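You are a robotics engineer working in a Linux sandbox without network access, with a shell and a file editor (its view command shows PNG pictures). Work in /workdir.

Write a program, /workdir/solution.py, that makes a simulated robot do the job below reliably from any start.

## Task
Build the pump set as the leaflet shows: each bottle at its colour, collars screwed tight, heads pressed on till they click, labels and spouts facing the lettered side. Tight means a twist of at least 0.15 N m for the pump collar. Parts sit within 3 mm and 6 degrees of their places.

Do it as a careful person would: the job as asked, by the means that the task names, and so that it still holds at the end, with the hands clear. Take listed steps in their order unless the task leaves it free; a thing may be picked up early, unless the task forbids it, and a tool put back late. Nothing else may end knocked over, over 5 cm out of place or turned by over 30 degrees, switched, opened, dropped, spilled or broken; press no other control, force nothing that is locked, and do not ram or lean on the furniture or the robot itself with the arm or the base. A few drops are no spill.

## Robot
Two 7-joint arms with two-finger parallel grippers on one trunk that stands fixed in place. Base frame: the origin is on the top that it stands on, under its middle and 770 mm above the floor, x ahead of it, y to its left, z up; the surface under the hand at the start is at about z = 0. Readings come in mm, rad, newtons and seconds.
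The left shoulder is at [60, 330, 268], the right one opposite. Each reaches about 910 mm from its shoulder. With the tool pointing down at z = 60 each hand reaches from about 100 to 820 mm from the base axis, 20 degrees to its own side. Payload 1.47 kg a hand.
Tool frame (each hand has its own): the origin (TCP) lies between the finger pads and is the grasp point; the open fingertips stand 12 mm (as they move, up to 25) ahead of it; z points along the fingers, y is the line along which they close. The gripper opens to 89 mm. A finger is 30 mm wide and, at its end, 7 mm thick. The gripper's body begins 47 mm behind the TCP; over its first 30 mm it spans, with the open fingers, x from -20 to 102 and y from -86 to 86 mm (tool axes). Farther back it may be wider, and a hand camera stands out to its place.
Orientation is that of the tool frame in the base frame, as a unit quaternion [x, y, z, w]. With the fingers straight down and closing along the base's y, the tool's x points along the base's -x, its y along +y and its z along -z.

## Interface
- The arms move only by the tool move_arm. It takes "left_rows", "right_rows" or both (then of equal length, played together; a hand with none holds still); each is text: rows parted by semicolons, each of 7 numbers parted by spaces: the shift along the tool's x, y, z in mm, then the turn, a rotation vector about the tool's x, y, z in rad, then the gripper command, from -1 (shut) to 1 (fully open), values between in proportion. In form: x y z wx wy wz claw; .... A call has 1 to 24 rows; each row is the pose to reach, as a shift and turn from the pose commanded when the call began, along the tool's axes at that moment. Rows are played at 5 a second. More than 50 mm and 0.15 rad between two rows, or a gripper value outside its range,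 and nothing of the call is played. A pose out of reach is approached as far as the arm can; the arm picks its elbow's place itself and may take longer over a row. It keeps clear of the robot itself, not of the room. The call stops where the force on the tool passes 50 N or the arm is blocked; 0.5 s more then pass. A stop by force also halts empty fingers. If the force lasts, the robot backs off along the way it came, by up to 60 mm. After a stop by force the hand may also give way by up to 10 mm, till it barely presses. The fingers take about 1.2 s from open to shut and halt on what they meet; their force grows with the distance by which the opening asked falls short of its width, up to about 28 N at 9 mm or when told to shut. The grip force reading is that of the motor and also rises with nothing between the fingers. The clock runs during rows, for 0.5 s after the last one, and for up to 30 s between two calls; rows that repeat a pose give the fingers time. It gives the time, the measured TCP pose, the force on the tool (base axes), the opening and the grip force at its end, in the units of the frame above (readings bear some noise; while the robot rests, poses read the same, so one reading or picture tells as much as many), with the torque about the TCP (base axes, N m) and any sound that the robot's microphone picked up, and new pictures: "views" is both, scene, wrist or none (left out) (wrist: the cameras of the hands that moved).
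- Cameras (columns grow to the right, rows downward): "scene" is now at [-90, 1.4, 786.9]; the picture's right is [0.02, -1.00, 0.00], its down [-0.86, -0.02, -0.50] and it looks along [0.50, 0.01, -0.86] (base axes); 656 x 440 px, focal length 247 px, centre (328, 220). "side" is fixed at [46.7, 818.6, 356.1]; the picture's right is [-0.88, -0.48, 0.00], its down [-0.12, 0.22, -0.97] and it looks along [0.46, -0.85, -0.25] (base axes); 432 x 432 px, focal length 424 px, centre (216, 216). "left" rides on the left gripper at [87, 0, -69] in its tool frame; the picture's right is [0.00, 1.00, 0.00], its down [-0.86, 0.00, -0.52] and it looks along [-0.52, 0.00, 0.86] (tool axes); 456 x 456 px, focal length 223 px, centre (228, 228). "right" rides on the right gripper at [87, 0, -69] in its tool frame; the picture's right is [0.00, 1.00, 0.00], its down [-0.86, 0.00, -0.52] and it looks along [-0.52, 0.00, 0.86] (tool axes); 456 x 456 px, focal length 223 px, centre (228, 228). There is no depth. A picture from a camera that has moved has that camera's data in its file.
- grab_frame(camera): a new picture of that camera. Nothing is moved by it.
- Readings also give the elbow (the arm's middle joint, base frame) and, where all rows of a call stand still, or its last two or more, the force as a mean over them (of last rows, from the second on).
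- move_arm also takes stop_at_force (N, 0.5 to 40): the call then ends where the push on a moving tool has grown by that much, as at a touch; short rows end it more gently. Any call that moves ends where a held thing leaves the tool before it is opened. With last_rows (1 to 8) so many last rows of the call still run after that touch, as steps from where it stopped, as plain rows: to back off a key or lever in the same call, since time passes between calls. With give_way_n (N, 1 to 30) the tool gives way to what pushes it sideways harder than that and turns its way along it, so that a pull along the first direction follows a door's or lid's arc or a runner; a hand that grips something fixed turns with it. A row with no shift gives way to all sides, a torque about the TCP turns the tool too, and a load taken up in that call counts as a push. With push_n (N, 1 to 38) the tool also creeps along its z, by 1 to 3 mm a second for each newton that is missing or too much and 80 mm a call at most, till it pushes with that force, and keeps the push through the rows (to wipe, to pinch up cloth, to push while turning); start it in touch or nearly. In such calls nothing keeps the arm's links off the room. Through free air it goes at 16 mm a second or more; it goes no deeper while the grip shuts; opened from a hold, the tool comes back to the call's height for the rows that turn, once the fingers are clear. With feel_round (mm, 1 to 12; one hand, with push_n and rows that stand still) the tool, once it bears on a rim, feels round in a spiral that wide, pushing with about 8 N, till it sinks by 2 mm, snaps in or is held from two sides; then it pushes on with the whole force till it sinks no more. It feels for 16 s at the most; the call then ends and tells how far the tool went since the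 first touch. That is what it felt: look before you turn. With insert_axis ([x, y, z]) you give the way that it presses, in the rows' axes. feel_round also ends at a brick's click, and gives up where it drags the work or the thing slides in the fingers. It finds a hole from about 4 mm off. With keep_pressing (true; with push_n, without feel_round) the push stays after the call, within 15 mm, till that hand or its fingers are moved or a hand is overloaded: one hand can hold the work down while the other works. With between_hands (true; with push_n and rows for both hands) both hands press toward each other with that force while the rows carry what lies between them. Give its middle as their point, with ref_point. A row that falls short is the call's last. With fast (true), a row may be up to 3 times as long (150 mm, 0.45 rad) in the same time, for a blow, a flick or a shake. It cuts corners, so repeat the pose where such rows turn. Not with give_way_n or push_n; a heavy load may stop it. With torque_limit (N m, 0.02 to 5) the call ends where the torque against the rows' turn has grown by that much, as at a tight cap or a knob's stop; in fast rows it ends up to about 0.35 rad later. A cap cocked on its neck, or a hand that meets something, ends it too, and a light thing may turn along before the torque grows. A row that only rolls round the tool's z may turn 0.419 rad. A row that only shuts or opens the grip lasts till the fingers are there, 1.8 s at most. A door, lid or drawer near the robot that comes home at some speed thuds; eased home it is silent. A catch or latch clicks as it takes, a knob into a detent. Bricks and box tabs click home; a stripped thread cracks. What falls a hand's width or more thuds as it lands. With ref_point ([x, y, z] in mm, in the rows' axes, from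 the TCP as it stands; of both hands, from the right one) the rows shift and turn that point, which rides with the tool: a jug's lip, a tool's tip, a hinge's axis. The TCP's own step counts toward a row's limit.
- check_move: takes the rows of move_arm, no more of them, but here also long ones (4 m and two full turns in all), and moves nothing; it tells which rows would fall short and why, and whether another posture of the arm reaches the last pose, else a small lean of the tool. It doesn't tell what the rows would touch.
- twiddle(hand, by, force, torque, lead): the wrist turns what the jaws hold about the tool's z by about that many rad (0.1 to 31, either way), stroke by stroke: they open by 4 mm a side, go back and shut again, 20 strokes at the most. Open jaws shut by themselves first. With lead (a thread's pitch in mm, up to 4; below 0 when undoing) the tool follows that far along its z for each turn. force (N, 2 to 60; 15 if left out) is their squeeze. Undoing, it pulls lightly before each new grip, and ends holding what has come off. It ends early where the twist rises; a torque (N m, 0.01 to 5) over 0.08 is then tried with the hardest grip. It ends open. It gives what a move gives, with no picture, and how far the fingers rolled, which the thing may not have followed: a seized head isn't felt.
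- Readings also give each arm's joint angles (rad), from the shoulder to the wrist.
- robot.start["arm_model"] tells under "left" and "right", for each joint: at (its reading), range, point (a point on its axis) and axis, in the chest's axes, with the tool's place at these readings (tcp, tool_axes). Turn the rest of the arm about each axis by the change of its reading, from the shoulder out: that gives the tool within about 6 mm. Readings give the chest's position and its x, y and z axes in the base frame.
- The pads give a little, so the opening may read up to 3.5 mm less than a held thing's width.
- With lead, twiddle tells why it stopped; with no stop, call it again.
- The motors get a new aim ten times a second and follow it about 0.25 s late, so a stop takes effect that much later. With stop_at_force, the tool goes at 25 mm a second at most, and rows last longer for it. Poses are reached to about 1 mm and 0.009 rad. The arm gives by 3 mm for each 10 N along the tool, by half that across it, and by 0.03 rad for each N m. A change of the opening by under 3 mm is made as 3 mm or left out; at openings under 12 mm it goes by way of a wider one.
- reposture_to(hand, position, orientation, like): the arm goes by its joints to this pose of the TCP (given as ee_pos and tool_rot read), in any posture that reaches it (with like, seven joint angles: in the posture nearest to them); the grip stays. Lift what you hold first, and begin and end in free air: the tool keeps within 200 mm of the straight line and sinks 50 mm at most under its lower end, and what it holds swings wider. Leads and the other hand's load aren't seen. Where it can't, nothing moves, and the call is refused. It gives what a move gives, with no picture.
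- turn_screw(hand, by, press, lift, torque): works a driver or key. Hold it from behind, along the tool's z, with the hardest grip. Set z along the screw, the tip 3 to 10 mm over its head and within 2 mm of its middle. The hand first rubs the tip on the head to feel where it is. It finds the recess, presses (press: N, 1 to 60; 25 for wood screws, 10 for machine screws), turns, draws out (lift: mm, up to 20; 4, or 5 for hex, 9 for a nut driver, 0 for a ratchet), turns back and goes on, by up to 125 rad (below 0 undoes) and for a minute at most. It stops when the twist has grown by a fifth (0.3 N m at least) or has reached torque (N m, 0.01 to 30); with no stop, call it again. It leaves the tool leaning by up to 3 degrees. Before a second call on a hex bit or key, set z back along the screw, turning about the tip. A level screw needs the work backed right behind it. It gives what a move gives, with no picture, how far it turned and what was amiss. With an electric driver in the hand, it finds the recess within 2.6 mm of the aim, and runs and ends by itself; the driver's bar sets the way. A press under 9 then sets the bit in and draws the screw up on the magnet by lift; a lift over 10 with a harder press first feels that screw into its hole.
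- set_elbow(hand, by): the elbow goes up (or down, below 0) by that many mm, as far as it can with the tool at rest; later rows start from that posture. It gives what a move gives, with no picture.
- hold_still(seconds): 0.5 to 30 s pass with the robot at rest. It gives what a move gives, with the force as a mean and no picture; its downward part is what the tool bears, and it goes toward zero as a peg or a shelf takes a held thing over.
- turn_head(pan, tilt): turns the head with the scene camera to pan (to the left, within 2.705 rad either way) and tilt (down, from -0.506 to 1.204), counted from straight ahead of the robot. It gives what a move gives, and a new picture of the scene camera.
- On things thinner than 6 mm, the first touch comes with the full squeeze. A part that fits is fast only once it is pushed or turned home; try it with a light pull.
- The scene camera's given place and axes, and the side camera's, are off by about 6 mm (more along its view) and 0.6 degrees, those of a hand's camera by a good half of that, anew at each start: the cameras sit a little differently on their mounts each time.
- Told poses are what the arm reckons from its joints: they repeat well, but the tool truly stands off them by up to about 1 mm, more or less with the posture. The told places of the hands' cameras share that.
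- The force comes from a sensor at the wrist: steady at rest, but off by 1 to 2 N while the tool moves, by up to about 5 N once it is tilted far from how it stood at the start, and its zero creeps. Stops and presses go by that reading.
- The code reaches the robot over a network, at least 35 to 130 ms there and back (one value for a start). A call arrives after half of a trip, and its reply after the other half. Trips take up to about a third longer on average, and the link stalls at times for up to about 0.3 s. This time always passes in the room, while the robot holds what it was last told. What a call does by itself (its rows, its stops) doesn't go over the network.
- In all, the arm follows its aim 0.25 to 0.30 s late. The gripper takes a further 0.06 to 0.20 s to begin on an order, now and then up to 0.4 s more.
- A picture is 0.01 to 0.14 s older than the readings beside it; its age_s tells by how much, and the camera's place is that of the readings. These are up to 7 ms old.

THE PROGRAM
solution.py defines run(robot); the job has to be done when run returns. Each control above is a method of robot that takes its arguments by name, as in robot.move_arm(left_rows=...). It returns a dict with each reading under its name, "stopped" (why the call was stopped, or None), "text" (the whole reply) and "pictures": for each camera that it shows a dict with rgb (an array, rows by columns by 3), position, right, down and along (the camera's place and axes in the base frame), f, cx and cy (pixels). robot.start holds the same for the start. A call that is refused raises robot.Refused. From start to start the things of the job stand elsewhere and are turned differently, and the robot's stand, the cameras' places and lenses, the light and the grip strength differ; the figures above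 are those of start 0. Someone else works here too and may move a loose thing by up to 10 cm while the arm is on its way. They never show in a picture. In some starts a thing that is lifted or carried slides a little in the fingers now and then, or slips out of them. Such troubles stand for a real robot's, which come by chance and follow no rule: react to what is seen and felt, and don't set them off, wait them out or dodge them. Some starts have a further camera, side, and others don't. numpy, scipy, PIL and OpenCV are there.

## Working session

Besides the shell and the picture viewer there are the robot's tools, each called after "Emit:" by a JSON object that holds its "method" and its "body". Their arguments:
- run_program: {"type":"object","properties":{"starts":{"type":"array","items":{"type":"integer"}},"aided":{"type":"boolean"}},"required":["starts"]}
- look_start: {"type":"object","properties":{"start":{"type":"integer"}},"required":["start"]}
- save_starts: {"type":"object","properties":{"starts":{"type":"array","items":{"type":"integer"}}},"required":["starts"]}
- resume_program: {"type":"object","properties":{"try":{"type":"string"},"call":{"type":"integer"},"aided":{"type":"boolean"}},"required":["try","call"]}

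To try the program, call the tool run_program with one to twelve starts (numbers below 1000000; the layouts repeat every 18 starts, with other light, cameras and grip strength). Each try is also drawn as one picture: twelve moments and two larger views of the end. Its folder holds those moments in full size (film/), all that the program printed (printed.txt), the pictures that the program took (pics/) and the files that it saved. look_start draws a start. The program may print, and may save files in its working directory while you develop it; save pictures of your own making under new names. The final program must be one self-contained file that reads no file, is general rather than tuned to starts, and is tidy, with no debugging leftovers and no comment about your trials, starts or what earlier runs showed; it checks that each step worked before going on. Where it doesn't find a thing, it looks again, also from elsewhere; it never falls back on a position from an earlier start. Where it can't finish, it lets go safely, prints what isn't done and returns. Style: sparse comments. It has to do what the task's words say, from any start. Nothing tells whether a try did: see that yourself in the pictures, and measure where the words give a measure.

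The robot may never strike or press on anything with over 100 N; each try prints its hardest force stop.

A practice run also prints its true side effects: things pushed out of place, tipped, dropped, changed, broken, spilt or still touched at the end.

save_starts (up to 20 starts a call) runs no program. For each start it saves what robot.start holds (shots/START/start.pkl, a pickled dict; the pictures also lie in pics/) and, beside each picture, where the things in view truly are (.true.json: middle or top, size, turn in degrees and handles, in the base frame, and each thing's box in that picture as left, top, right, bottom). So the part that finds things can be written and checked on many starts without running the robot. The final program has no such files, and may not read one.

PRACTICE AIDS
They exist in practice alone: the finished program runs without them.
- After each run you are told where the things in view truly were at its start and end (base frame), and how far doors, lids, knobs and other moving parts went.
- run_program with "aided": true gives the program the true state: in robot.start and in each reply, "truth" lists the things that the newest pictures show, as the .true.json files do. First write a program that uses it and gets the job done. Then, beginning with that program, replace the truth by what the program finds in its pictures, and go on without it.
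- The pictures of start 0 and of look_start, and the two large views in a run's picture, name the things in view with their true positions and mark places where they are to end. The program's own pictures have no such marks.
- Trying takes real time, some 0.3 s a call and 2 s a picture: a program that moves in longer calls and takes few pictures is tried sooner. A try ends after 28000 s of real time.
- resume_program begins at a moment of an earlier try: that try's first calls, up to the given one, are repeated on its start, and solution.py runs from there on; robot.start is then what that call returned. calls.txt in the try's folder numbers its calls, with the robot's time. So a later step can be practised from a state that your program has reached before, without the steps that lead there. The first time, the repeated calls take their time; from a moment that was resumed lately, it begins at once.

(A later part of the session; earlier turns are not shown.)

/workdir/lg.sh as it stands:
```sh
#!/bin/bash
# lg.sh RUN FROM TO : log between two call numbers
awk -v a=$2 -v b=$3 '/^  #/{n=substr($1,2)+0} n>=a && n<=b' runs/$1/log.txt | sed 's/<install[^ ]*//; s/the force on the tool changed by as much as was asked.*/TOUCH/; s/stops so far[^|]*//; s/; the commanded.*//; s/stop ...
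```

```bash
cd /workdir; cat src/45_kinds.py src/70_job.py
```

```text
# ---------------------------------------------------------------- the parts

DOWN = frame((0, 0, 0), -EZ, EX)


TAKE, GIVE, CLEAR = "to put it in its place", "to pass it to the other hand", "to get it out of a tight spot"


class Grasp:
    """A pinch on a part's axis at a height, so far from the pads' middle line and tips.

    T is the tool in the part's frame, and back the step from there to where the approach begins.
    """

    def __init__(self, use, width, play, height, turn, aside, inset, cost, standoff=45):
        self.use, self.width, self.opening, self.cost = use, width, width + 2 * play, cost
        self.back = shift(z=-standoff)
        self.pinch = np.array([0, 0, height], float)
        self.T = pose(self.pinch) @ turn @ DOWN @ shift(aside, 0, inset - reach(width))

    def holds(self, width):
        """Whether the shut fingers have the part as meant. One that is only cleared may turn in them."""
        return (4 if self.use is CLEAR else self.width - 4) < width < self.width + 4


def takes(width, play, depths, azimuths):
    """Grasps from the part's top. A pitched pad has the axis near its low corner."""
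    return [Grasp(TAKE, width, play, height, spin(azimuth) @ spin(pitch, EY), (inset - 15) * 2 * pitch, inset,
                  0.5 * i + 2 * abs(pitch) + extra)
            for i, (height, inset) in enumerate(depths) for azimuth, extra in azimuths for pitch in (0, -0.25, 0.25, -0.5, 0.5)]


def gives(width, play, depths, count):
    """Grasps that leave the part's top free."""
    return [Grasp(GIVE, width, play, height, spin(azimuth) @ spin(pitch, EY), (15 - edge) * np.clip(2 * np.sin(pitch), -1, 1),
                  inset, 4 + i + 16 * max(np.cos(pitch), 0) ** 2)
            for i, (height, edge, inset) in enumerate(depths) for azimuth in angles(count)
            for pitch in np.radians([70, 80, 90, 105, 120, 140, 160, 180, 200, 220, 240, 255, 270, 280, 290])]


def ends(length):
    """Grasps on both ends of a lying part."""
    return [Grasp(CLEAR, length, 4.5, length / 2, spin(azimuth) @ spin(side * np.pi / 2, EX), 0, inset, 10 - 0.4 * inset)
            for inset in (1, -2, -4.5) for azimuth in angles(24) for side in (-1, 1)]


def pinches(kind, T):
    """Narrow grasps on a part as it lies, which lean away from something beside or above it."""
    X, (x, y, _) = apply(T, skin(kind.pieces, 2)), apply(T, (0, 0, kind.waist))
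    found = []
    for azimuth in angles(24):
        middle = pose((x, y, max(X[:, 2].min() + 2.5, X[:, 2].max() - 40)), azimuth * EZ)
        along, across, _ = apply(inv(middle), X).T
        across = across[np.abs(along) < 24]
        turn, width = inv(T) @ middle @ shift(y=(across.min() + across.max()) / 2), round(np.ptp(across))
        found += [Grasp(CLEAR, width, 3, 0, turn @ shift(side * corner) @ spin(side * pitch, EY),
                        -16 * side, 0, 12 + 0.08 * width + 0.1 * corner * pitch, 45 + 80 * pitch)
                  for side in (-1, 1) for pitch, corner in ((0.25, 22), (0.4, 16), (0.6, 6), (0.8, 0), (0.8, 9))]
    return sorted((grasp for grasp in found if grasp.opening < OPEN), key=lambda grasp: grasp.opening)


class Kind:
    """A sort of part: its shape, its looks, the ways it can lie (lean and roll), and how it is handled.

    level is the height of its origin once in place, entry how far above that it begins to engage,
    drop the height from which nothing more can catch it, and play how far off its axis it still goes in.
    """

    def __init__(self, name, pieces, probes, lies, period, waist, level, entry, drop, play, grasps):
        self.name, self.pieces, self.probes, self.tint = name, pieces, probes, probes[0][0]
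        self.period, self.waist, self.grasps = period, waist, grasps
        self.level, self.entry, self.drop, self.play = level, entry, drop, play
        self.points = np.vstack([piece.points for piece in pieces])
        self.middle = np.array([0, 0, (self.points[:, 2].min() + self.points[:, 2].max()) / 2])
        self.length, self.round = float(np.ptp(self.points, axis=0).max()), period < 1
        self.corners = skin(pieces, 22)
        self.rests = [self.resting(spin(lean, EX) @ spin(roll) @ pose(-self.middle)) for lean, roll in lies]

    def resting(self, T):
        return shift(z=-apply(T, self.points)[:, 2].min()) @ T

    def apart(self, A, B):
        """The angle between two poses, leaving out turns that the shape doesn't show."""
        D = inv(A) @ B
        return np.hypot(tilt(D), wrap(np.arctan2(D[1, 0] - D[0, 1], D[0, 0] + D[1, 1]), self.period))

    def turns(self, count, floors, rests=None):
        return [shift(z=z) @ spin(a) @ rest for z in floors for rest in rests or self.rests for a in angles(count)
                if a < self.period - 0.01 or 0.1 < tilt(rest) < 3]


def bottle(colour):
    inside = np.vstack([box((-17, 17), (-17, 17), (8, 50, 76, 90)), ring(11, 104, 4)])
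    outside = np.vstack([box((-31, 31), (-14, 14), (20, 90)), box((-30, 30), (-30, 30), (20, 90)), pad((-20, 20), (-9, 9), 108),
                         pad((-10, 10), (-10, 10), -9), [(0, 0, 120)] * 2])
    probes = [(colour, 1, inside), (colour, -0.8, outside), ("hole", 0.25, ring(5, 112, 4)),
              ("white", 0.3, box((-12, 12), (-12, 12), (54, 76))), ("white", -0.3, outside)]
    return Kind(colour + " bottle", BOTTLE, probes, [(0, 0), (0.22, 0), (0.22, np.pi / 4), (np.pi / 2, 0)], np.pi / 2,
                waist=46.5, level=12, entry=28, drop=20, play=2,
                grasps=takes(48, 8, [(80, 13)], [(a, 0) for a in angles(4)]) + gives(48, 8, [(30, 15, 12), (42, 15, 8)], 4))


ALL_ROUND = [(a, 0) for a in angles(16)]
BOTTLES = [bottle(colour) for colour in COLOURS]
PUMPS = Kind("pump", PUMP, [("white", 1, box([0], [0], (-80, -60, -40, -25, -15, -5, 0, 5, 15, 28))),
                            ("white", -1, box((-17, 17), [0], (-80, -55, -30, -10, 12, 30)))],
             [(1.48, 0)], 0.1, waist=-5, level=124, entry=97, drop=15, play=3,
             grasps=takes(14.3, 8, [(12, 7.5)], ALL_ROUND) + gives(15, 6, [(-14, 6, 5)], 24))
COLLARS = Kind("collar", COLLAR, [("grey", 1, ring(12.5, 18, 10)), ("dark", 0.6, ring(3, 18, 4)),
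                                  ("dark", -0.6, ring(12.5, 18, 10)), ("grey", -1, ring(25, 12, 10))],
               [(0, 0), (np.pi, 0), (np.pi / 2, 0)], 0.1, waist=10, level=116, entry=44, drop=6.5, play=0.8,
               grasps=takes(34, 5.5, [(11.5, 7), (14.5, 5)], ALL_ROUND) + gives(34, 5, [(1, 4.5, 5)], 24) + ends(20))
HEADS = Kind("head", HEAD, [("black", 1, np.vstack([lathe((4, 4), (7, 17), n=4), [(0, -17, 18.5), (0, -25, 18), (0, -33, 16)]])),
                            ("black", -1, np.vstack([ring(19, 15, 8)[[0, 1, 2, 3, 4, 5, 7]], pad((-10, 10), [-28], 17),
                                                    [(0, -19, 4), (0, 0, -7), (0, 0, 30)]]))],
             [(0, 0), (np.pi, 0)] + [(lean, s * 1.34) for lean in (1.3, 1.57) for s in (-1, 1)], 2 * np.pi,
             waist=15, level=148.8, entry=11, drop=9.3, play=1,
             grasps=takes(24.8, 6, [(17.5, 7.5), (18, 5)], [(s * np.pi / 2 + d, abs(d)) for s in (-1, 1) for d in (0, -0.3, 0.3)])
             + gives(17.2, 5, [(2.5, 5, 5), (3, 4, 3.2)], 36) + ends(22.8))


# ---------------------------------------------------------------- the job

# Where each hand looks the table over from: x, y and the bearing of its camera in degrees.
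LOOKOUTS = {"left": [(380, 90, -20), (270, 190, -140), (440, 340, 0), (330, 400, 100)],
            "right": [(320, -340, -100), (440, -280, 0), (260, -120, 140), (380, -20, 20)]}
HOPS = np.vstack([ring(1, 0, 6)[[0, 3, 1, 4, 2, 5]], ring(2, 0, 12)[np.arange(12) * 5 % 12]])
Way = collections.namedtuple("Way", "cost index arm posture")


def lean(tool):
    return np.pi - tilt(tool)


def offers(kind, giver, opening):
    """The grasps from the top that another hand, at that pose in the part's frame, leaves room for; with costs, the best first."""
    hand, found = [(finger_pads(opening) + finger_backs(opening) + PALM + LENS, giver)], []
    for grasp in kind.grasps:
        if grasp.use is TAKE:
            room = nearest(hand, np.vstack([apply(grasp.T @ shift(z=z), hand_skin(grasp.opening)) for z in (0, -30)]), 10).min()
            if room > 2.5:
                found.append((grasp.cost + np.interp(room, (2.5, 5, 10), (3, 1, 0)), grasp))
    return sorted(found, key=lambda offer: offer[0])


class Job:
    def __init__(self, robot):
        self.robot, state = robot, dict(robot.start)
        self.arms = left, right = Arm(robot, "left", state), Arm(robot, "right", state)
        left.other, right.other = right, left
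        self.world = World()
        self.surveys, self.stale, self.begun, self.calibrated = 0, True, False, set()
        self.failed = []

    # ------------------------------------------------------------ getting there

    def ways(self, arms, paths, costs, width, but=None, load=(), count=10, lifts=(8, 45, 90), **options):
        """The paths of the tool that are free and within reach, with room for these lifts at their ends; the best first."""
        solids, X = self.world.solids(but), hand_skin(width)
        around = solids + [(FEET + TABLE, np.eye(4))]
        costs = np.array(costs, float) + [lean(path[-1]) for path in paths]
        for k, path in enumerate(paths):
            if lean(path[-1]) > 0.85 or nearest(around, apply(path[-1], X), 2).min() < 1.0:
                costs[k] = np.inf
                continue
            passed = [shift(z=z) @ path[-1] for z in lifts] + [blend(path[0], path[-1], part) for part in (0.35, 0.7)]
            passed += [shift(z=z) @ path[0] for z in (0, 55)]
            room = nearest(around, np.vstack([apply(T, X[::2]) for T in passed]), 12).min()
            costs[k] += np.inf if room < 2 else np.interp(room, (2, 5, 10), (4, 1.5, 0))
        found = []
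        for arm in arms:
            own = costs + [2.0 * sum(name == arm.name and gap(T, path[-1]) < 8 and norm(rotvec(inv(T) @ path[-1])) < 0.5
                                     for name, T in self.failed) for path in paths]
            own += 0.4 * (not arm.other.aside) + max(-arm.side * paths[0][-1][1, 3], 0) / 400
            order = [k for k in np.argsort(own) if own[k] < np.inf]
            if norm(paths[0][-1][:2, 3] - arm.chain.points[0, :2]) < 820:
                for first in range(0, min(len(order), 3 * count), count):
                    some = order[first:first + count]
                    extra, postures = arm.postures([paths[k] for k in some], solids, width, load, **options)
                    found += [Way(own[k] + c, k, arm, q) for k, c, q in zip(some, extra, postures) if c < np.inf]
                    if extra.min() < 2:
                        break
        return sorted(found, key=lambda way: way.cost)

    def park(self, arm):
        if not arm.aside:
            arm.travel(arm.rest, self.world.solids())

    def go(self, way):
        self.park(way.arm.other)
        way.arm.travel(way.posture, self.world.solids())

    def peek(self, arms, target, bearing, out, up, screens=()):
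        """A picture of a point past the screens, taken from about that bearing; none if no hand can get there."""
        paths, costs = [], []
        for turn, rise, more in itertools.product((0, -0.45, 0.45, -0.9, 0.9), (0, 50, 100), (0, 80) if screens else [0]):
            T = upright(target + apply(spin(bearing + turn), (out + more, 0, up + rise)), bearing + turn)
            hidden = hidden_share(screens, (T @ CAMERA)[:3, 3], target)
            if hidden < 0.5:
                paths.append([T])
                costs.append(1.5 * abs(turn) + (rise + more) / 50 + 8 * hidden)
        for arm in arms if paths else ():
            width = arm.load.grasp.width if arm.load else arm.opening
            ways = self.ways([arm], paths, costs, width, load=arm.carried, count=5, lifts=())
            for way in [way for way in ways if abs(way.posture[4]) < 2][:1]:
                with contextlib.suppress(Setback):
                    self.go(way)
                    arm.move(paths[way.index][0])
                    return [arm.look()]
        return []

    def nearest_first(self, point):
        """The free arms, the one that is handier for a point first."""
        return sorted((arm for arm in self.arms if not arm.load), key=lambda arm: 150 * arm.aside - arm.side * point[1])

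    def circle(self, arms, target, up):
        away = target - arms[0].chain.points[0]
        views = []
        for turn in (-1.6, 0, 1.6, 3.1, 2.4, -2.4):
            if len(views) < 3:
                views += self.peek(arms, target, np.arctan2(away[1], away[0]) + turn, 0, up, self.world.fixtures())
        return views

    # ------------------------------------------------------------ looking

    def survey(self):
        """Looks the table over, each time from other places, and finds what is on it."""
        world, views = self.world, []
        aside = (0, 0, 0) if not self.surveys else np.random.default_rng(self.surveys).uniform(-1, 1, 3) * (40, 40, 0.5)
        self.surveys += 1
        for arm in self.arms:
            own = []
            if not arm.load and arm.opening < OPEN:
                arm.grip(OPEN)
            for x, y, bearing in LOOKOUTS[arm.name]:
                own += self.peek([arm], np.array([x + aside[0], y + aside[1], 0]), np.radians(bearing) + aside[2], 0, 330)
            if own:
                balance(own)
            views += own
        world.find_fixtures(views)
        for arm in self.arms:
            if arm not in self.calibrated:
                views += self.calibrate(arm, views)
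        world.track_caddy(views, (10, 6, 4, 2, 0))
        world.find_parts(views, [arm.load for arm in self.arms if arm.load], self.begun)
        for kind, k in world.due() if self.begun else ():
            top = apply(world.seat(kind, k), kind.points)[:, 2].max()
            target = apply(world.caddy, (PITCH * (k - 1), 0, top - 15))
            world.search_seat(kind, k, self.circle(self.nearest_first(target) or self.arms, target, 110))
        self.stale = False

    def calibrate(self, arm, views):
        world = self.world
        away = world.caddy[:3, 3] - arm.chain.points[0]
        near = [view for turn in (-2.1, 0, 2.1)
                for view in self.peek([arm], world.caddy[:3, 3], np.arctan2(away[1], away[0]) + turn, 0, 150)]
        fit = len(near) > 1 and calibrate(near, [view for view in views if view.mount is arm.mount], world.caddy)
        if not fit or fit.support < 0.75:
            arm.mount.T = arm.mount.told.copy()
            raise Surprise("the caddy isn't where it was seen")
        world.caddy = fit.T
        self.calibrated.add(arm)
        return near

    def examine(self, part):
        """Makes sure how a loose part lies, and which face of a bottle has the label."""
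        world, kind = self.world, part.kind
        arms, screens = self.nearest_first(part.centre), world.screens(part)
        if not part.sure:
            close = self.circle(arms, part.centre, 0.5 * kind.length + 70)
< truncated lines 273-347 >
...rt, way, grasp):
        arm, world = way.arm, self.world
        self.go(way)
        world.track(part, [arm.look()], (5, 3, 2, 0))
        arm.reach(part.T @ grasp.T @ grasp.back, opening=grasp.opening)
        world.track(part, [arm.look()], (4, 3, 2, 1, 0))
        self.take(arm, part.kind, grasp, part.T)
        world.loose.remove(part)
        part.origin, part.grasp, part.T, arm.load, self.begun = part.T, grasp, inv(grasp.T), part, True
        if grasp.use is CLEAR:
            arm.move(shift(z=4) @ arm.aim, shift(z=4) @ arm.aim @ grasp.back, step=10)
        else:
            arm.move(shift(z=20) @ arm.aim, step=7)

    def take(self, arm, kind, grasp, T):
        """Feels its way to a part at that pose and grips it."""
        goal = T @ grasp.T
        arm.move(goal @ shift(z=-28), step=10)
        arm.move(goal, step=6, stop_at_force=6)
        if gap(arm.T, goal) > 3 or not grasp.holds(arm.grip(0)):
            self.let_go(arm, grasp)
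            raise Surprise("the %s wasn't taken" % kind.name)

    def let_go(self, arm, grasp):
        arm.load = None
        arm.grip(grasp.opening)
        arm.move(arm.aim @ shift(z=-15), arm.aim @ grasp.back, step=12)

    def hand_over(self, giver, k):
        """Passes a part that is held by its lower end to the other hand; returns that hand."""
        part, taker, solids = giver.load, giver.other, self.world.solids()
        kind, standoff = part.kind, shift(z=-70)
        meetings = [frame((330, 0, 320), (np.sin(swing), taker.side * np.cos(swing), rise), EX) @ spin(a) @ pose(-part.grasp.pinch)
                    for swing in (0, -0.6) for rise in (0, 0.9) for a in angles(8)]
        giving, postures = giver.postures([[M @ inv(part.T)] for M in meetings], solids, giver.width, giver.carried)
        meetings = [(giving[i], meetings[i], postures[i]) for i in np.argsort(giving)[:14] if giving[i] < np.inf]
        best = np.inf, None, None
        for cost, grasp in offers(kind, inv(part.T), part.grasp.opening)[:10] if meetings else ():
            if cost + 2 < best[0]:
                cost += min([way.cost for way, _ in self.ways_in(taker, kind, k, grasp, grasp.T)] + [np.inf])
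            if cost + 2 < best[0]:
                taking, _ = taker.postures([[M @ grasp.T @ standoff, M @ grasp.T] for _, M, _ in meetings], solids, grasp.opening,
                                           beside=giver.rest)
                best = min([best] + [(cost + c + own, grasp, q) for (c, _, q), own in zip(meetings, taking)], key=lambda entry: entry[0])
        cost, grasp, posture = best
        if cost == np.inf:
            self.put_down(giver)
            raise Setback("the %s can't be passed on" % kind.name)
        self.go(Way(cost, 0, giver, posture))
        self.check_load(giver)
        goal = giver.T @ part.T @ grasp.T
        taker.grip(grasp.opening)
        costs, postures = taker.postures([[goal @ standoff, goal]], solids, grasp.opening, beside=giver.q)
        if costs[0] == np.inf:
            raise Setback("the other hand can't reach the %s" % kind.name)
        taker.travel(postures[0], solids)
        taker.reach(goal @ standoff)
        taker.move(goal @ shift(z=-28), step=10)
        taker.move(goal, step=6, stop_at_force=5)
        if gap(taker.T, goal) > 3 or not grasp.holds(taker.grip(0)):
            self.let_go(taker, grasp)
            taker.move(taker.T @ grasp.back)
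            raise Setback("the %s wasn't taken over" % kind.name)
        self.let_go(giver, part.grasp)
        part.grasp, part.T, taker.load = grasp, inv(grasp.T), part
        giver.move(giver.T @ shift(z=-30))
        return taker

    def put_down(self, arm):
        """Sets what the hand holds on a free spot of the table."""
        part, kind = arm.load, arm.load.kind
        lies = [kind.resting(turn @ pose(-kind.middle)) for turn in (np.eye(4), pose(turn=rotvec(part.origin)))]
        for spot in self.world.free_spots((330, 100 * arm.side, 0)):
            goals = [pose(spot + rise * EZ) @ spin(a) @ lie for rise in (0, 6, 12) for lie in lies for a in angles(8)]
            paths = [[shift(z=40) @ T @ inv(part.T), T @ inv(part.T)] for T in goals]
            ways = self.ways([arm], paths, np.repeat((0, 3, 6), 16), part.grasp.opening, load=arm.carried)
            if ways:
                break
        else:
            raise Setback("there is no place for the %s" % kind.name)
        self.go(ways[0])
        start, end = paths[ways[0].index]
        arm.move(start)
        arm.move(shift(z=-3) @ end, step=5, stop_at_force=3)
        self.world.loose.append(Part(kind, kind.resting(arm.T @ part.T), [], False))
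        self.let_go(arm, part.grasp)

    # ------------------------------------------------------------ building

    def aim(self, kind, k, view):
        """The pose that a part is to take, on the axis of what is there already."""
        world = self.world
        world.track_caddy([view])
        seat = world.seat(kind, k)
        if world.stacks[k]:
            under = world.stacks[k][-1]
            fit = world.on_seat(under, k, [view], slack=(0.7, 0.7, 0.2, 0.002, 0.002, 0.03))
            if fit.support > 0.5:
                seat[:2, 3] = fit.T[:2, 3]
        return seat

    def lower(self, arm, goal):
        """Lowers the load to its place; where it catches, it is lifted and tried a little aside. Tells whether it went in."""
        kind = arm.load.kind

        def left():
            return arm.T[2, 3] - goal[2, 3]

        if arm.move(shift(z=-2.5) @ goal, step=5, stop_at_force=4)["stopped"]:
            for hop in HOPS:
                caught, aside = left(), pose(kind.play * hop) @ goal
                if caught < kind.drop:
                    break
                arm.move(shift(z=2) @ arm.aim, shift(z=caught + 2) @ aside)
                arm.move(shift(z=caught - 3.6) @ aside, step=1.4, stop_at_force=3)
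                if left() < caught - 2:
                    arm.move(shift(z=-2.5) @ aside, step=5, stop_at_force=4)
                    if caught < kind.drop + 7:
                        return True
        return left() < kind.drop

    def insert(self, arm, k):
        part, world = arm.load, self.world
        kind = part.kind
        ways = self.ways_in(arm, kind, k, part.grasp, inv(part.T))
        if not ways or part.tries == 3:
            self.put_down(arm)
            raise Setback("the %s can't be brought to its place as it is held" % kind.name)
        way, turn = ways[0]
        part.tries += 1
        self.failed.append((arm.name, world.seat(kind, k) @ turn @ inv(part.T)))
        self.go(way)
        hover = shift(z=kind.entry + 9)
        for _ in range(4):
            goal = self.aim(kind, k, self.check_load(arm)) @ turn @ inv(part.T)
            there = gap(arm.T, hover @ goal) < 3
            arm.reach(hover @ goal, step=30, stop_at_force=8)
            if there:
                break
        lodged, click = self.lower(arm, goal), False
        left = arm.T[2, 3] - goal[2, 3]
        if kind is HEADS and left < kind.entry + 6:
            click = clicked(arm.move(shift(z=-left - 8) @ arm.aim, step=2, stop_at_force=26))
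            arm.move(arm.T)
        elif lodged and left > 2:
            arm.move(shift(z=-left - 2.5) @ arm.aim, step=5, stop_at_force=8)
        if not (lodged or click):
            arm.move(shift(z=kind.entry + 9 - min(left, kind.entry)) @ arm.aim, step=10)
            raise Setback("the %s didn't go in" % kind.name)
        self.let_go(arm, part.grasp)
        world.stacks[k].append(kind)
        if kind is HEADS and not click:
            self.press_head(arm, k)
        self.check_seat(kind, k, [arm.look()])
        self.failed.pop()

    def press_head(self, arm, k):
        """Presses a head home with the shut fingers."""
        goal = upright(apply(self.world.seat(HEADS, k), (0, 0, HEAD[1].points[:, 2].max() + reach(0))), heading(arm.T))
        arm.move(shift(z=25) @ goal, opening=0)
        arm.move(shift(z=-10) @ goal, step=2, stop_at_force=32)
        arm.move(shift(z=25) @ goal)
        arm.grip(40)

    def check_seat(self, kind, k, views):
        """Makes sure that the part stayed in its place; returns its pose."""
        world = self.world
        if views:
            world.track_caddy(views)
        seat, fit = world.seat(kind, k), world.on_seat(kind, k, views)
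        if fit.support < 0.5 or gap(fit.T, seat) > 3:
            views = views + self.circle(self.nearest_first(seat[:3, 3]), apply(seat, kind.middle), 100)
            fit = world.near_seat(kind, k, views)
            if fit.support < 0.3 or gap(fit.T, seat) > 4.5:
                world.stacks[k].pop()
                if fit.support < 0.5:
                    raise Surprise("the %s isn't in its place" % kind.name)
                world.loose.append(Part(kind, fit.T, views, True))
                raise Setback("the %s sits too high" % kind.name)
        return fit.T

    def install(self, kind, k):
        if kind not in self.world.stacks[k]:
            arm = next((arm for arm in self.arms if arm.load), None) or self.fetch(kind, k)
            if arm.load.grasp.use is CLEAR:
                self.put_down(arm)
                raise Setback("the %s lies awkwardly" % kind.name)
            self.insert(self.hand_over(arm, k) if arm.load.grasp.use is GIVE else arm, k)

    def regrip(self, kind, k, roll, askew=0.0):
        """Takes hold, from straight above, of a part that is in its place; returns the arm, the grasp and the part's pose."""
        world = self.world
        grasps = [grasp for grasp in kind.grasps if grasp.cost == 0]
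        seat = world.seat(kind, k) @ spin(askew)
        ways = self.ways(self.nearest_first(seat[:3, 3]), [[seat @ grasp.T @ grasp.back, seat @ grasp.T] for grasp in grasps],
                         np.zeros(len(grasps)), grasps[0].opening, (kind, k), count=16, roll=roll)
        if not ways:
            raise Setback("the %s is out of reach" % kind.name)
        arm, grasp = ways[0].arm, grasps[ways[0].index]
        self.go(ways[0])
        world.track_caddy([arm.look()])
        arm.reach(world.seat(kind, k) @ spin(askew) @ grasp.T @ grasp.back, opening=grasp.opening)
        view = arm.look()
        world.track_caddy([view])
        fit = world.on_seat(kind, k, [view], (0, -4), (0.7, 0.7, 1, 0.001, 0.001, 0.1))
        if abs(heading(inv(seat) @ fit.T)) > 0.3:
            raise Setback("the %s isn't turned as it seemed" % kind.name)
        self.take(arm, kind, grasp, fit.T)
        return arm, grasp, fit.T

    def tighten(self, k):
        arm, grasp, _ = self.regrip(COLLARS, k, (0, 3.5))
        for _ in range(7):
            if "torque" in (arm.roll(1, 0.25, push_n=4, torque_limit=0.18) or ""):
                break
            arm.grip(grasp.opening)
            arm.roll(-1, 0.4)
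            arm.grip(0)
        for _ in range(3):
            stopped = arm.call("twiddle", hand=arm.name, by=4, torque=0.25, lead=3)["stopped"] or ""
            if "torque" in stopped:
                break
        arm.opening = arm.width
        arm.move(arm.T @ shift(z=-15), arm.T @ grasp.back, step=12)
        if "torque" not in stopped:
            raise Setback("a collar doesn't come tight")
        self.world.tight[k] = True
        fit = self.world.on_seat(COLLARS, k, [arm.look()], (0, THREAD))
        if fit.support > 0.6 and fit.T[2, 3] > self.world.seat(COLLARS, k)[2, 3] + 2.5:
            self.world.tight[k] = False
            raise Setback("a collar isn't all the way down")

    def check_labels(self):
        """Looks at the bottles from the lettered side, and sets any anew that shows no label there."""
        world = self.world
        for k, kind in enumerate(BOTTLES):
            self.install(kind, k)
        front, arms = -world.caddy[:3, 1], self.nearest_first(world.caddy[:3, 3])
        views = self.peek(arms, apply(world.caddy, (0, 0, 80)), np.arctan2(front[1], front[0]), 100, 130)
        if views:
            world.track_caddy(views)
        for k, kind in enumerate(BOTTLES):
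            seat = world.seat(kind, k)
            if between(face_label(kind.tint, seat, views, world.screens((kind, k)))[0][:3, 1], seat[:3, 1]) > 1:
                world.stacks[k].pop()
                world.loose.append(Part(kind, seat, views, True))
                raise Setback("the %s's label faces another way" % kind.name)

    def point_spout(self, k):
        world = self.world
        self.install(HEADS, k)
        for _ in range(3):
            seat = world.seat(HEADS, k)
            arms, front = self.nearest_first(seat[:3, 3]), -seat[:3, 1]
            views = self.peek(arms, apply(seat, HEADS.middle), np.arctan2(front[1], front[0]), 0, 70)
            askew = heading(inv(seat) @ self.check_seat(HEADS, k, views))
            if abs(askew) < 0.045:
                return
            arm, grasp, T = self.regrip(HEADS, k, (0, askew), askew)
            arm.move(arm.aim @ spin(heading(inv(world.seat(HEADS, k)) @ T)))
            self.let_go(arm, grasp)
        raise Setback("a spout stays askew")

    def persist(self, step, *arguments):
        """Tries a step until it works; returns why it was given up, if it was."""
        for _ in range(14):
            try:
                if self.stale:
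                    self.survey()
                return step(*arguments)
            except (Setback, self.robot.Refused) as setback:
                reason, self.stale = str(setback), self.stale or isinstance(setback, Surprise)
        return reason

    def steps(self):
        for k, kind in enumerate(BOTTLES):
            yield "the %s in its pocket" % kind.name, self.install, kind, k
        yield "the labels to the front", self.check_labels
        for k, colour in enumerate(COLOURS):
            yield "the pump of the %s bottle" % colour, self.install, PUMPS, k
        for k, colour in enumerate(COLOURS):
            yield "the collar of the %s bottle" % colour, self.install, COLLARS, k
            yield "tightening the %s bottle's collar" % colour, self.tighten, k
        for k, colour in enumerate(COLOURS):
            yield "the head of the %s bottle" % colour, self.install, HEADS, k
        for k, colour in enumerate(COLOURS):
            yield "the check of the %s bottle's spout" % colour, self.point_spout, k

    def finish(self):
        for arm in self.arms:
            for _ in range(2):
                with contextlib.suppress(Setback, self.robot.Refused):
                    if arm.load:
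                        self.put_down(arm)
                    self.park(arm)


def run(robot):
    job = Job(robot)
    steps = list(job.steps())
    try:
        while steps:
            reason = job.persist(*steps[0][1:])
            if reason:
                print("Gave up: %s." % reason)
                break
            steps.pop(0)
    finally:
        job.finish()
    print("Not done: %s." % "; ".join(step[0] for step in steps) if steps else "The pump set is built.")
```

```bash
cd /workdir; sed -n 145,232p src/70_job.py; cat src/60_world.py
```

```text
    def examine(self, part):
        """Makes sure how a loose part lies, and which face of a bottle has the label."""
        world, kind = self.world, part.kind
        arms, screens = self.nearest_first(part.centre), world.screens(part)
        if not part.sure:
            close = self.circle(arms, part.centre, 0.5 * kind.length + 70)
            views = (close + best_views(part.views, part.centre, 0.4 * kind.length, world.fixtures()))[:5]
            fit = len(views) > 1 and identify(kind, views, part.centre, screens, world.floors(part.centre))
            if not fit or fit.support < 0.5:
                world.refuted.append((kind, part.centre))
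                raise Surprise("the %s isn't where it was seen" % kind.name)
            part.T, part.views, part.sure = level(kind, fit.T), close + part.views, True
        if kind in BOTTLES:
            part.T, margin = face_label(kind.tint, part.T, part.views, screens)
            for side in (1, -1, 1):
                if margin < 0.2:
                    facing = -part.T[:3, 1] if abs(part.T[2, 1]) < 0.7 else side * part.T[:3, 0]
                    part.views = part.views + self.peek(arms, part.centre, np.arctan2(facing[1], facing[0]), 90, 110)
                    part.T, margin = face_label(kind.tint, part.T, part.views, screens)

    def check_load(self, arm):
        """Makes sure how the part sits in the fingers; returns the picture."""
        part, view = arm.load, arm.look()
        if abs(arm.width - part.grasp.width) > 5:
            self.put_down(arm)
            raise Surprise("the %s has turned in the fingers" % part.kind.name)
        part.follow_in_hand(view)
        return view

    # ------------------------------------------------------------ fetching

    def ways_in(self, arm, kind, k, grasp, tool):
        """The ways to a part's place with the tool at that pose in the part's frame, and the part's turn for each."""
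        seat, turns = self.world.seat(kind, k), [spin(a) for a in angles(12 if kind.round else 1)]
        paths = [[shift(z=kind.entry + 10) @ seat @ turn @ tool, seat @ turn @ tool] for turn in turns]
        across = [0.5 * kind.round * abs((turn @ tool)[0, 0]) for turn in turns]
        ways = self.ways([arm], paths, across, grasp.opening, load=apply(inv(tool), kind.corners), count=6)
        return [(way, turns[way.index]) for way in ways]

    def plan(self, part, k):
        """The best way to take a part, so that one hand or the other can bring it to its place."""
        kind, screens = part.kind, self.world.screens(part)
        best, onward = (np.inf, None, None), {}
        known = ([] if self.world.roofed(part) else kind.grasps) + pinches(kind, part.T)
        for (use, opening), grasps in itertools.groupby(known, lambda grasp: (grasp.use, grasp.opening)):
            grasps = [grasp for grasp in grasps if grasp.cost < best[0] and lean(part.T @ grasp.T) < 0.85
                      and nearest([(kind.pieces, inv(grasp.T))], hand_skin(opening), 2).min() > 1]
            if not grasps:
                continue
            paths = [[part.T @ grasp.T @ grasp.back, part.T @ grasp.T] for grasp in grasps]
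            costs = [grasp.cost + 2 * (not in_sight(screens, (path[0] @ CAMERA)[:3, 3], apply(part.T, [grasp.pinch]))[0])
                     for grasp, path in zip(grasps, paths)]
            load = apply(inv(grasps[0].T), kind.corners) if use is TAKE else ()
            for way in self.ways(self.arms, paths, costs, opening, part, load, lifts=[4] if use is CLEAR else (8, 45, 90)):
                grasp, cost = grasps[way.index], way.cost
                if use is TAKE and cost + 0.3 < best[0]:
                    key = way.arm, (round(grasp.T[2, 0], 2), grasp.cost) if kind.round else way.index
                    if key not in onward:
                        onward[key] = min([w.cost for w, _ in self.ways_in(way.arm, kind, k, grasp, grasp.T)] + [np.inf])
                    cost += onward[key]
                elif use is GIVE and cost + 0.3 < best[0]:
                    cost += min([extra for extra, _ in offers(kind, grasp.T, grasp.opening)] + [np.inf])
                if cost + 0.3 < best[0]:
                    best = cost, way, grasp
        return best[1:]

    def fetch(self, kind, k):
        """Picks up a part of this kind; returns the arm that holds it."""
        parts = sorted((part for part in self.world.loose if part.kind is kind),
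                       key=lambda part: (sum(gap(T, part.T) < 60 for _, T in self.failed), not part.sure, tilt(part.T) > 0.1))
        for part in [part for part in parts if gap(part.T, self.world.seat(kind, k)) < 40] or parts:
            self.examine(part)
            way, grasp = self.plan(part, k)
            if way:
                self.failed.append((way.arm.name, part.T @ grasp.T))
                self.pick(part, way, grasp)
                self.failed.pop()
                return way.arm
        raise Surprise("no %s is %s" % (kind.name, "within reach" if parts else "in sight"))

    def pick(self, part, way, grasp):
        arm, world = way.arm, self.world
        self.go(way)
        world.track(part, [arm.look()], (5, 3, 2, 0))
        arm.reach(part.T @ grasp.T @ grasp.back, opening=grasp.opening)
        world.track(part, [arm.look()], (4, 3, 2, 1, 0))
        self.take(arm, part.kind, grasp, part.T)


# ---------------------------------------------------------------- what is where

class Part:
    """A loose part. T is its pose in the base frame or, while it is held, in the tool's."""

    def __init__(self, kind, T, views, sure):
        self.kind, self.T, self.views, self.sure = kind, T, views, sure
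        self.grasp, self.origin, self.tries = None, T, 0

    @property
    def centre(self):
        return apply(self.T, self.kind.middle)

    def follow_in_hand(self, view):
        """Finds how the part sits in the fingers by now."""
        kind, taken = self.kind, inv(self.grasp.T)
        pieces = PUMP[:2] + PUMP_TOP if kind is PUMPS else kind.pieces
        bulk, twist = (HEAD[1].points, 0.06) if kind is HEADS else (kind.corners, 0)
        screens = [(finger_pads(view.width) + finger_backs(view.width) + PALM, np.eye(4))]
        wobble = 0.006 if kind in BOTTLES else 0.08
        flat, crooked = (0.3, 0.2, 2, 0.006, 0.03, 0.006), (1.5, 1, 1.5, wobble, 0.08, wobble)

        def fit(T, slack, *rounds):
            for spans in rounds:
                body = Body(pieces, T, slack, self.grasp.pinch, True, screens, twist).refine([view], spans)
                T = body.T
            moved = min(np.linalg.norm(apply(T - before, bulk), axis=1).max() for before in (self.T, taken))
            evidence = (body.support - 0.4) * (body.count / 80 if twist else 1)
            sideways = abs(apply(T - taken, self.grasp.pinch)[0])
            body.merit = evidence - 0.09 * moved / np.sqrt(body.count + 1) - 0.015 * sideways - 0.1 * (slack is crooked)
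            return body

        def leading(count):
            return sorted(fits, key=lambda body: -body.merit)[:count]

        fits = [fit(T, flat, (3, 2, 1, 0)) for T in (self.T, taken)]
        if twist:
            fits += [fit(self.T @ spin(a), flat, (3, 2, 1, 0)) for a in angles(48)]
        if leading(1)[0].support < 0.88:
            pinch = apply(self.T, self.grasp.pinch)
            fits += [fit(pose(pinch + (x, 0, z), turn * EY) @ pose(-pinch) @ T, flat, (6, 4, 3), (2, 1, 0))
                     for T in [self.T] + [body.guess for body in leading(1) if twist]
                     for x in (0, -5, 5) for z in (0, 6, 13, 20, -5) for turn in (0, -0.15, 0.15)]
            fits += [fit(body.T, crooked, (4, 3, 2, 1, 0)) for body in leading(3)]
        if leading(1)[0].support > 0.35:
            self.T = leading(1)[0].T


def level(kind, T):
    """Stands a nearly upright part straight."""
    if tilt(T) > 0.1:
        return T
    return pose(apply(T, kind.middle), heading(T) * EZ) @ pose(-kind.middle)


class World:
    def __init__(self):
        self.caddy = self.rack = self.tray = self.leaflet = None
        self.fence = -400.0
        self.loose, self.stacks, self.tight = [], [[], [], []], [False] * 3
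        self.refuted = []  # kinds and places where a closer look found nothing

    def seat(self, kind, k):
        sunk = THREAD * (kind is COLLARS and self.tight[k])
        return self.caddy @ shift(PITCH * (k - 1), 0, kind.level - sunk)

    def seated(self, but=None):
        return [(kind.pieces, self.seat(kind, k)) for k, stack in enumerate(self.stacks) for kind in stack if (kind, k) != but]

    def due(self):
        """The next part to go in and the number of its bottle, if any is left."""
        k = int(np.argmin([len(stack) for stack in self.stacks]))
        return [(kind, k) for kind in [BOTTLES[k], PUMPS, COLLARS, HEADS][len(self.stacks[k]):][:1]]

    def over_caddy(self, X):
        return nearest([(CADDY[:1], self.caddy)], X * (1, 1, 0) + EZ, 9) < 5

    def barred(self, X):
        """Whether points lie where no hand can go."""
        return (X[..., 1] < self.fence) | (nearest([(LEAFLET, self.leaflet)], X * (1, 1, 0) + EZ, 9) < 5)

    def floors(self, point):
        return (BOTTLES[0].level, CADDY_TOP) if self.over_caddy(point) else (0, BOARD_TOP)

    def roofed(self, part):
        """Whether the shelf keeps a part from being lifted straight up."""
        X = apply(part.T, part.kind.corners)
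        return X[:, 2].max() < SHELF_TOP and nearest([(SHELF, self.rack)], X * (1, 1, 0) + SHELF_TOP * EZ, 9).min() < 3

    def fixtures(self):
        return [(MAST + FEET, np.eye(4)), (LEAFLET, self.leaflet), (SHELF, self.rack @ shift(z=-2))]

    def screens(self, but=None):
        """What may hide a part from a camera."""
        return (self.fixtures() + [(CADDY[:1], self.caddy)] + self.seated(but)
                + [(part.kind.pieces, part.T) for part in self.loose if part is not but and part.kind in BOTTLES])

    def solids(self, but=None):
        """What the arms have to keep clear of. The sides of the table aren't looked over, so they count as full."""
        sides = [Piece(box((100, 700), (-1000, self.fence - away), (0, high))) for away, high in ((0, 310), (170, 465))]
        solids = [(MAST + BOUNDS + sides, np.eye(4))]
        if self.leaflet is None:
            return solids + [([Piece(box((430, 900), (-480, 700), (0, 275)))], np.eye(4))]
        solids += [(LEAFLET, self.leaflet), (RACK, self.rack), (TRAY, self.tray), (CADDY, self.caddy)]
        return solids + self.seated(but) + [(part.kind.pieces, part.T) for part in self.loose if part is not but]

    def free_spots(self, near):
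        """Places on the table with room around them, the best first."""
        spots = pad(range(200, 501, 30), range(-300, 301, 30), 0)
        room = nearest(self.solids() + [(FEET, np.eye(4))], spots + 4 * EZ, 110)
        merit = np.where(room > 45, room - 0.1 * np.linalg.norm(spots - near, axis=1), -np.inf)
        while merit.max() > -np.inf:
            yield spots[merit.argmax()]
            merit[np.linalg.norm(spots - spots[merit.argmax()], axis=1) < 80] = -np.inf

    def find_fixtures(self, views):
        filled = [(colour, 0.3, pad(PITCH * (k - 1) + np.array([-17, 17]), (-17, 17), 100))
                  for k, colour in enumerate(COLOURS) if self.stacks[k]]
        score, caddy = spot(views, CADDY_PROBES + filled, angles(60), 4)
        other, rack = spot(views, RACK_PROBES, angles(60), 6)
        if min(score, other) < 0.6:
            raise Surprise("the caddy or the rack isn't in sight")
        self.caddy, self.rack, self.tray = caddy, rack, spot(views, TRAY_PROBES, angles(72)[:36], 4)[1]
        if self.leaflet is None:
            self.fence = rack[1, 3] - 230
        self.leaflet = spot(views, LEAFLET_PROBES, np.radians(np.arange(-130, -49, 4)), 8)[1]

    def track_caddy(self, views, spans=(6, 4, 2, 0)):
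        fit = Body(CADDY, self.caddy, (3, 3, 0.2, 0.001, 0.001, 0.03), screens=self.fixtures() + self.seated())
        if fit.refine(views, spans).support < 0.5:
            raise Surprise("the caddy has moved")
        self.caddy = fit.T

    def find_parts(self, views, held, anywhere):
        """Makes a new list of the loose parts; anywhere, bottles are also sought on the caddy."""
        high, slack = [view for view in views if view.eye[2] > 350], (10, 10, 0.5, 0.001, 0.001, 0.1)
        self.rack, self.tray = [Body(pieces, T, slack, screens=self.fixtures()).refine(high, (10, 6, 4, 2, 0)).T
                                for pieces, T in ((RACK_FACES, self.rack), (TRAY, self.tray))]
        self.loose = []
        for x in (-PUMP_PITCH, 0, PUMP_PITCH):
            T = self.rack @ shift(x, SHELF_Y, SHELF_TOP)
            near = best_views(views, T[:3, 3], 20)
            fit = Body(PUMP[2:], T, (3, 3, 0.3, 0.003, 0.003, 0)).refine(near, (5, 3, 2, 0))
            if fit.support > 0.45:
                self.loose.append(Part(PUMPS, fit.T, near, True))
        for kind in BOTTLES + [PUMPS, COLLARS, HEADS]:
            if self.missing(kind, held):
                self.loose += self.search(kind, self.missing(kind, held), views, anywhere and kind in BOTTLES)

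    def missing(self, kind, held):
        known = [part.kind for part in self.loose + held] + sum(self.stacks, [])
        return max((1 if kind in BOTTLES else 3) - known.count(kind), 0)

    def sightings(self, kind, count, views, on_caddy):
        """The scores and centres of what looks most like such a part."""
        screens, large = self.screens(), kind.length > 100
        floors = self.floors(self.caddy[:3, 3]) if on_caddy else [BOARD_TOP / 2]
        area = (self.caddy[:2, 3] - 120, self.caddy[:2, 3] + 120) if on_caddy else FLOOR
        turns = kind.turns(24 if large else 12, floors)
        scores, places = sweep(views, kind.probes, turns, *area, 5 if kind in BOTTLES else 3, screens)
        X = np.dstack([places, np.full(places.shape[:2], floors[-1] + 26)])
        scores[:, (nearest(screens, X, 9) < 6) | self.barred(X) | (self.over_caddy(X) != on_caddy)] = -9
        return [(score, apply(T, kind.middle)) for score, T in peaks(scores, places, turns, count, 60 if large else 28)
                if score > 0.25]

    def search(self, kind, count, views, anywhere):
        screens, found = self.screens(), []
        refuted = [place for other, place in self.refuted if other is kind]
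        sightings = self.sightings(kind, count + 2 + min(len(refuted), 3), views, False)
        for score, centre in sightings + (self.sightings(kind, 2, views, True) if anywhere else []):
            near = best_views(views, centre, 0.4 * kind.length, self.fixtures())
            if near and sum(sure for _, sure, _ in found) < count:
                fit = identify(kind, near, centre, screens, self.floors(centre))
                part = Part(kind, level(kind, fit.T), views if kind in BOTTLES else near,
                            fit.support > 0.65 and tilt(fit.T) < 0.1 and len(near) > 1)
                doubt = sum(norm(part.centre - place) < 25 for place in refuted) + (len(near) < 2)
                apart = all(norm(part.centre - other.centre) > 15 for other in self.loose + [entry[2] for entry in found])
                if fit.merit + score > 1.1 and apart and not self.barred(part.centre):
                    found.append((fit.merit + 0.5 * score - 0.4 * doubt, fit.support > 0.7 and not doubt, part))
        return [part for _, _, part in sorted(found, key=lambda entry: -entry[0])[:count]]

    def track(self, part, views, spans):
        """Follows a loose part in new pictures."""
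        kind, lean = part.kind, 0.004 if tilt(part.T) < 0.02 else 0.02
        pieces = PUMP_TOP if kind is PUMPS and part.T[2, 3] > SHELF_TOP + 5 else kind.pieces
        fit = Body(pieces, part.T, (2, 2, 0.4, lean, lean, 0.05), kind.middle, screens=self.screens(part))
        if fit.refine(views, spans).count > 15:
            if fit.support < 0.45:
                raise Surprise("the %s has moved" % kind.name)
            part.T = fit.T

    def on_seat(self, kind, k, views, rises=(0,), slack=(0.7, 0.7, 2, 0.005, 0.005, 0.1)):
        """Fits a part at or over its place on a bottle."""
        pieces = PUMP_TOP if kind is PUMPS else kind.pieces
        screens = [(CADDY[:1], self.caddy)] + self.seated((kind, k))

        def fit(T):
            return Body(pieces, T, slack, kind.middle, screens=screens).refine(views)

        best = max((fit(shift(z=rise) @ self.seat(kind, k)) for rise in rises), key=lambda body: body.support)
        if kind is HEADS:
            best = max((fit(best.guess @ spin(a)) for a in angles(48)), key=lambda body: body.count * (body.support - 0.4))
        if kind is PUMPS and looks(views, "white", apply(best.T, ring(5, 1, 8))) < 0.4:
            best.support = 0.0  # a bare neck has much the same outline
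        return best

    def near_seat(self, kind, k, views):
        return self.on_seat(kind, k, views, (0, 5, 12, 28), (3, 3, 4, 0.1, 0.1, 0.2))

    def search_seat(self, kind, k, views):
        """Takes note of a part that has come to lie in its place or just over it."""
        fit = self.near_seat(kind, k, views)
        if fit.support > 0.55:
            self.loose = [part for part in self.loose if part.kind is not kind or gap(part.T, fit.T) > 30]
            if gap(fit.T, self.seat(kind, k)) < 2.5 and tilt(fit.T) < 0.05:
                self.stacks[k].append(kind)
            else:
                self.loose.append(Part(kind, fit.T, views, True))
```

```bash
cd /workdir; ./lg.sh 036_start106 395 700 200 | grep -v "shot\|repo\|peek" | head -120; ls runs/036_start106; cat dev/p2.py dev/g2.py
```

```text
  #395 [674.5] l mv take<regrip<tighten p[348.2, 225.9, 174.5] w45.1 F[0, 0, 0]  
  #396 [676.3] l mv take<regrip<tighten p[348.4, 226.1, 146.4] w45.1 F[0, 0, 0] {'stop': 6} 
  #397 [677.8] l mv grip<take<regrip<tighten p[348.4, 226.1, 146.4] w33.9 F[0, 0, 0]  
  #398 [681.2] l mv roll<tighten p[348.4, 225.8, 144.5] w33.9 F[-1, 0, 3] {'push_n': 4, 'torque_limit': 0.18} 
  #399 [682.3] l mv grip<tighten p[348.6, 225.7, 143.4] w45.1 F[0, 0, 0]  
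  #400 [685.4] l mv roll<tighten p[348.9, 226.0, 143.0] w45.1 F[0, 0, 0]  
  #401 [686.8] l mv grip<tighten p[348.8, 226.1, 143.0] w33.6 F[0, 0, 0]  
  #402 [691.3] l mv roll<tighten p[348.4, 225.7, 140.7] w33.6 F[-1, 1, 3] {'push_n': 4, 'torque_limit': 0.18} 
  #403 [692.6] l mv grip<tighten p[348.5, 225.8, 139.5] w44.8 F[0, 0, 0]  
  #404 [695.8] l mv roll<tighten p[348.3, 226.0, 139.6] w44.8 F[0, 0, 0]  
  #405 [697.0] l mv grip<tighten p[348.5, 226.0, 139.6] w33.2 F[0, 0, 0]  
  #406 [701.5] l mv roll<tighten p[348.3, 226.1, 137.0] w33.6 F[0, 0, 0] {'push_n': 4, 'torque_limit': 0.18} stopped in row 19 (left hand): the torque grew by the amount asked
  #407 [715.2] l twid tighten p[348.7, 226.2, 136.8] w50.4 F[0, 0, 0] {'by': 4, 'torque': 0.25, 'lead': 3} fingers rolled: 0.401 | strokes: 2 | stopped: the twist at the wrist rose to the torque asked
  #408 [716.8] l mv tighten p[348.2, 226.2, 181.7] w50.4 F[0, 0, 0]  
 on_seat collar 0 sup 0.93 n 113 off [ 0.4 -1.1 -0.3] [347.3 226.  119.7] err [ 0.3 -0.  -0.3] yaw -121.1/85.0 tilt 0.0/0.0
== call 409 t 717 cpu 118 install ['collar', 1]
 examined collar [ 427.3 -130.4    7.1] yaw 1.7 tilt 0.0
 plan collar ('left', np.float64(1.2), 'to put it in its place', 'lean 14', array([ 0.97,  0.27,  0.02,  1.73, -0.26,  1.02, -2.  ]))
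  #410 [718.7] l mv travel<go<pick<fetch p[348.3, 226.5, 226.6] w50.4 F[0, 0, 0]  
 track collar [ 427.  -130.9   17.1] err [ 1.  -0.9 -0.9] yaw 1.6/-138.0 tilt 0.0/0.0
  #413 [722.2] l mv reach<pick<fetch p[416.1, -131.1, 80.9] w45.1 F[0, 0, 0]  
!! Surprise ('the collar has moved',) track<pick<fetch
  #415 [724.1] l mv grip<survey p[415.8, -130.9, 80.8] w88.5 F[0, 0, 0]  
  #429 [744.6] r mv grip<survey p[200.3, -474.9, 370.1] w88.5 F[0, 0, 0]  
 caddy [308.9 162.8  20. ] err [-0.1 -0.2 -0. ] yaw -121.5/-122.0 tilt 0.0/0.0
 on_seat collar 1 sup 0.42 n 296 off [0.7 0.5 2.1] [309.2 162.2 128.1] err [-37.8 -63.8   8.1] yaw -120.8/85.0 tilt 2.1/0.0
survey: caddy [308.9 162.8  -0. ] yaw -121.5 tilt 0.0 rack [ 395.6 -126.    -0.6] yaw -90.6 tilt 0.1 tray [353.3 398.3  -0.8] yaw 87.2 tilt 0.0 
     collar [ 427.9 -235.4    3.9] yaw 4.1 tilt 17.0 False
     collar [304.5 -40.4  20. ] yaw -93.0 tilt 65.1 False
     head [ 325.1 -124.9    6.6] yaw -90.5 tilt 0.0 True
     head [ 319.3 -223.5    6.2] yaw 159.4 tilt 0.0 True
 examined collar [ 428.  -233.9    7. ] yaw 4.5 tilt 24.0
 plan collar None
!! Surprise ("the collar isn't where it was seen",) examine<fetch
 caddy [309.2 163.1  20. ] err [0.2 0.1 0. ] yaw -121.5/-122.0 tilt 0.0/0.0
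 on_seat collar 1 sup 0.42 n 296 off [0.3 0.3 1.1] [309.4 162.6 127.1] err [-37.6 -63.4   7.1] yaw -123.0/85.0 tilt 0.5/0.0
survey: caddy [309.2 163.2   0. ] yaw -121.5 tilt 0.0 rack [ 395.7 -125.8   -0.1] yaw -90.6 tilt 0.1 tray [353.5 398.3  -0.8] yaw 87.2 tilt 0.0 
     collar [ 427.3 -235.4    4.6] yaw 0.3 tilt 16.9 False
     collar [ 484.3 -193.1    0.3] yaw 5.4 tilt 7.7 False
     head [291.1 -35.1   6.5] yaw 23.6 tilt 6.1 False
     head [ 325.3 -124.9    6.5] yaw -90.0 tilt 0.0 True
     head [ 317.  -222.2    6.5] yaw 159.7 tilt 9.1 False
 examined collar [ 428.2 -233.6    7.6] yaw -0.2 tilt 24.4
 plan collar None
 examined collar [ 477.3 -189.2    8.3] yaw -1.2 tilt 0.0
 plan collar None
!! Surprise ('no collar is within reach',) fetch
 caddy [308.8 162.9  20. ] err [-0.2 -0.1 -0. ] yaw -121.6/-122.0 tilt 0.0/0.0
 on_seat collar 1 sup 0.42 n 300 off [ 0.2 -1.2  2.7] [308.  163.3 128.7] err [-39.  -62.7   8.7] yaw -122.7/85.0 tilt 1.2/0.0
survey: caddy [308.8 162.9  -0. ] yaw -121.6 tilt 0.0 rack [ 395.7 -125.8   -0.3] yaw -90.6 tilt 0.1 tray [353.6 398.4  -0.8] yaw 87.3 tilt 0.0 
     collar [ 428.  -235.2    4.9] yaw 9.4 tilt 16.5 False
     collar [ 479.3 -189.9    8. ] yaw 2.1 tilt 7.4 False
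     head [292.4 -34.5   6.5] yaw 24.8 tilt 0.0 True
     head [ 325.4 -125.1    6.1] yaw -90.5 tilt 0.0 True
     head [ 318.1 -222.4    6.4] yaw 159.5 tilt 6.3 False
 examined collar [ 428.2 -233.5    7.6] yaw -5.9 tilt 24.3
 plan collar None
 examined collar [ 477.9 -189.     9.2] yaw -3.3 tilt 0.0
 plan collar None
!! Surprise ('no collar is within reach',) fetch
 caddy [309.2 163.   20. ] err [ 0.2 -0.  -0. ] yaw -121.6/-122.0 tilt 0.0/0.0
 on_seat collar 1 sup 0.41 n 298 off [0.7 0.2 1.2] [309.4 162.6 127.2] err [-37.6 -63.4   7.2] yaw -121.8/85.0 tilt 3.2/0.0
survey: caddy [309.2 163.   -0. ] yaw -121.6 tilt 0.0 rack [ 395.6 -125.4   -0.5] yaw -90.6 tilt 0.1 tray [353.8 398.4  -0.7] yaw 87.2 tilt 0.0 
     collar [ 428.3 -235.1    4.6] yaw 0.7 tilt 17.1 False
     collar [ 470.5 -201.6   20.2] yaw 153.7 tilt 86.8 False
     head [ 325.2 -125.     6.5] yaw -90.3 tilt 0.0 True
     head [292.3 -34.5   6.3] yaw 23.7 tilt 0.0 True
     head [ 317.7 -222.6    6.5] yaw 159.6 tilt 6.9 False
 examined collar [ 428.2 -233.5    7.8] yaw -3.4 tilt 24.2
 plan collar None
calls.txt
film
film.png
log.txt
pics
printed.txt
shots.pkl
snaps.pkl
solution.py
from ex import *
r,j=setup(2); w0,M=world('034_start92',420); w=j.world
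w.caddy,w.rack,w.leaflet,w.fence,w.stacks=w0.caddy,w0.rack,w0.leaflet,w0.fence,w0.stacks
others=[p for p in w0.loose if p.kind is HEADS]
for yaw in (142,-38,90,0,45):
  for y in (-79,-83):
    T=pose((388,y,17),np.radians(yaw)*EZ)@spin(np.pi/2,EX)@pose(-COLLARS.middle); p=Part(COLLARS,T,[],True); w.loose=others+[p]; t=time.time()
    way,g=j.plan(p,2); print(yaw,y,way and (way.arm.name,round(way.cost,1),g.use,round(lean(T@g.T),2),g.width),'%.0fs'%(time.time()-t))
from fake import *
for lay in (11,6):
 r,j=setup(lay); w=j.world
 for kind in (COLLARS,HEADS):
  for y in (44,52,60,70,80,90,100,110,122):
    out=[]
    for a in (angles(1) if kind is COLLARS else (0,1.57,.7)):
      for x in (-60,0,70):
        T=w.rack@shift(x,y,8)@spin(a); p=Part(kind,T,[],True); w.loose=[p]; t=time.time()
        way,g=j.plan(p,0); out.append('%s%.0f/%.1f'%(g.use[3:6],way.cost,lean(T@g.T)) if way else '-')
    print(lay,kind.name,y,out,'%.1fs'%(time.time()-t),flush=True)
```

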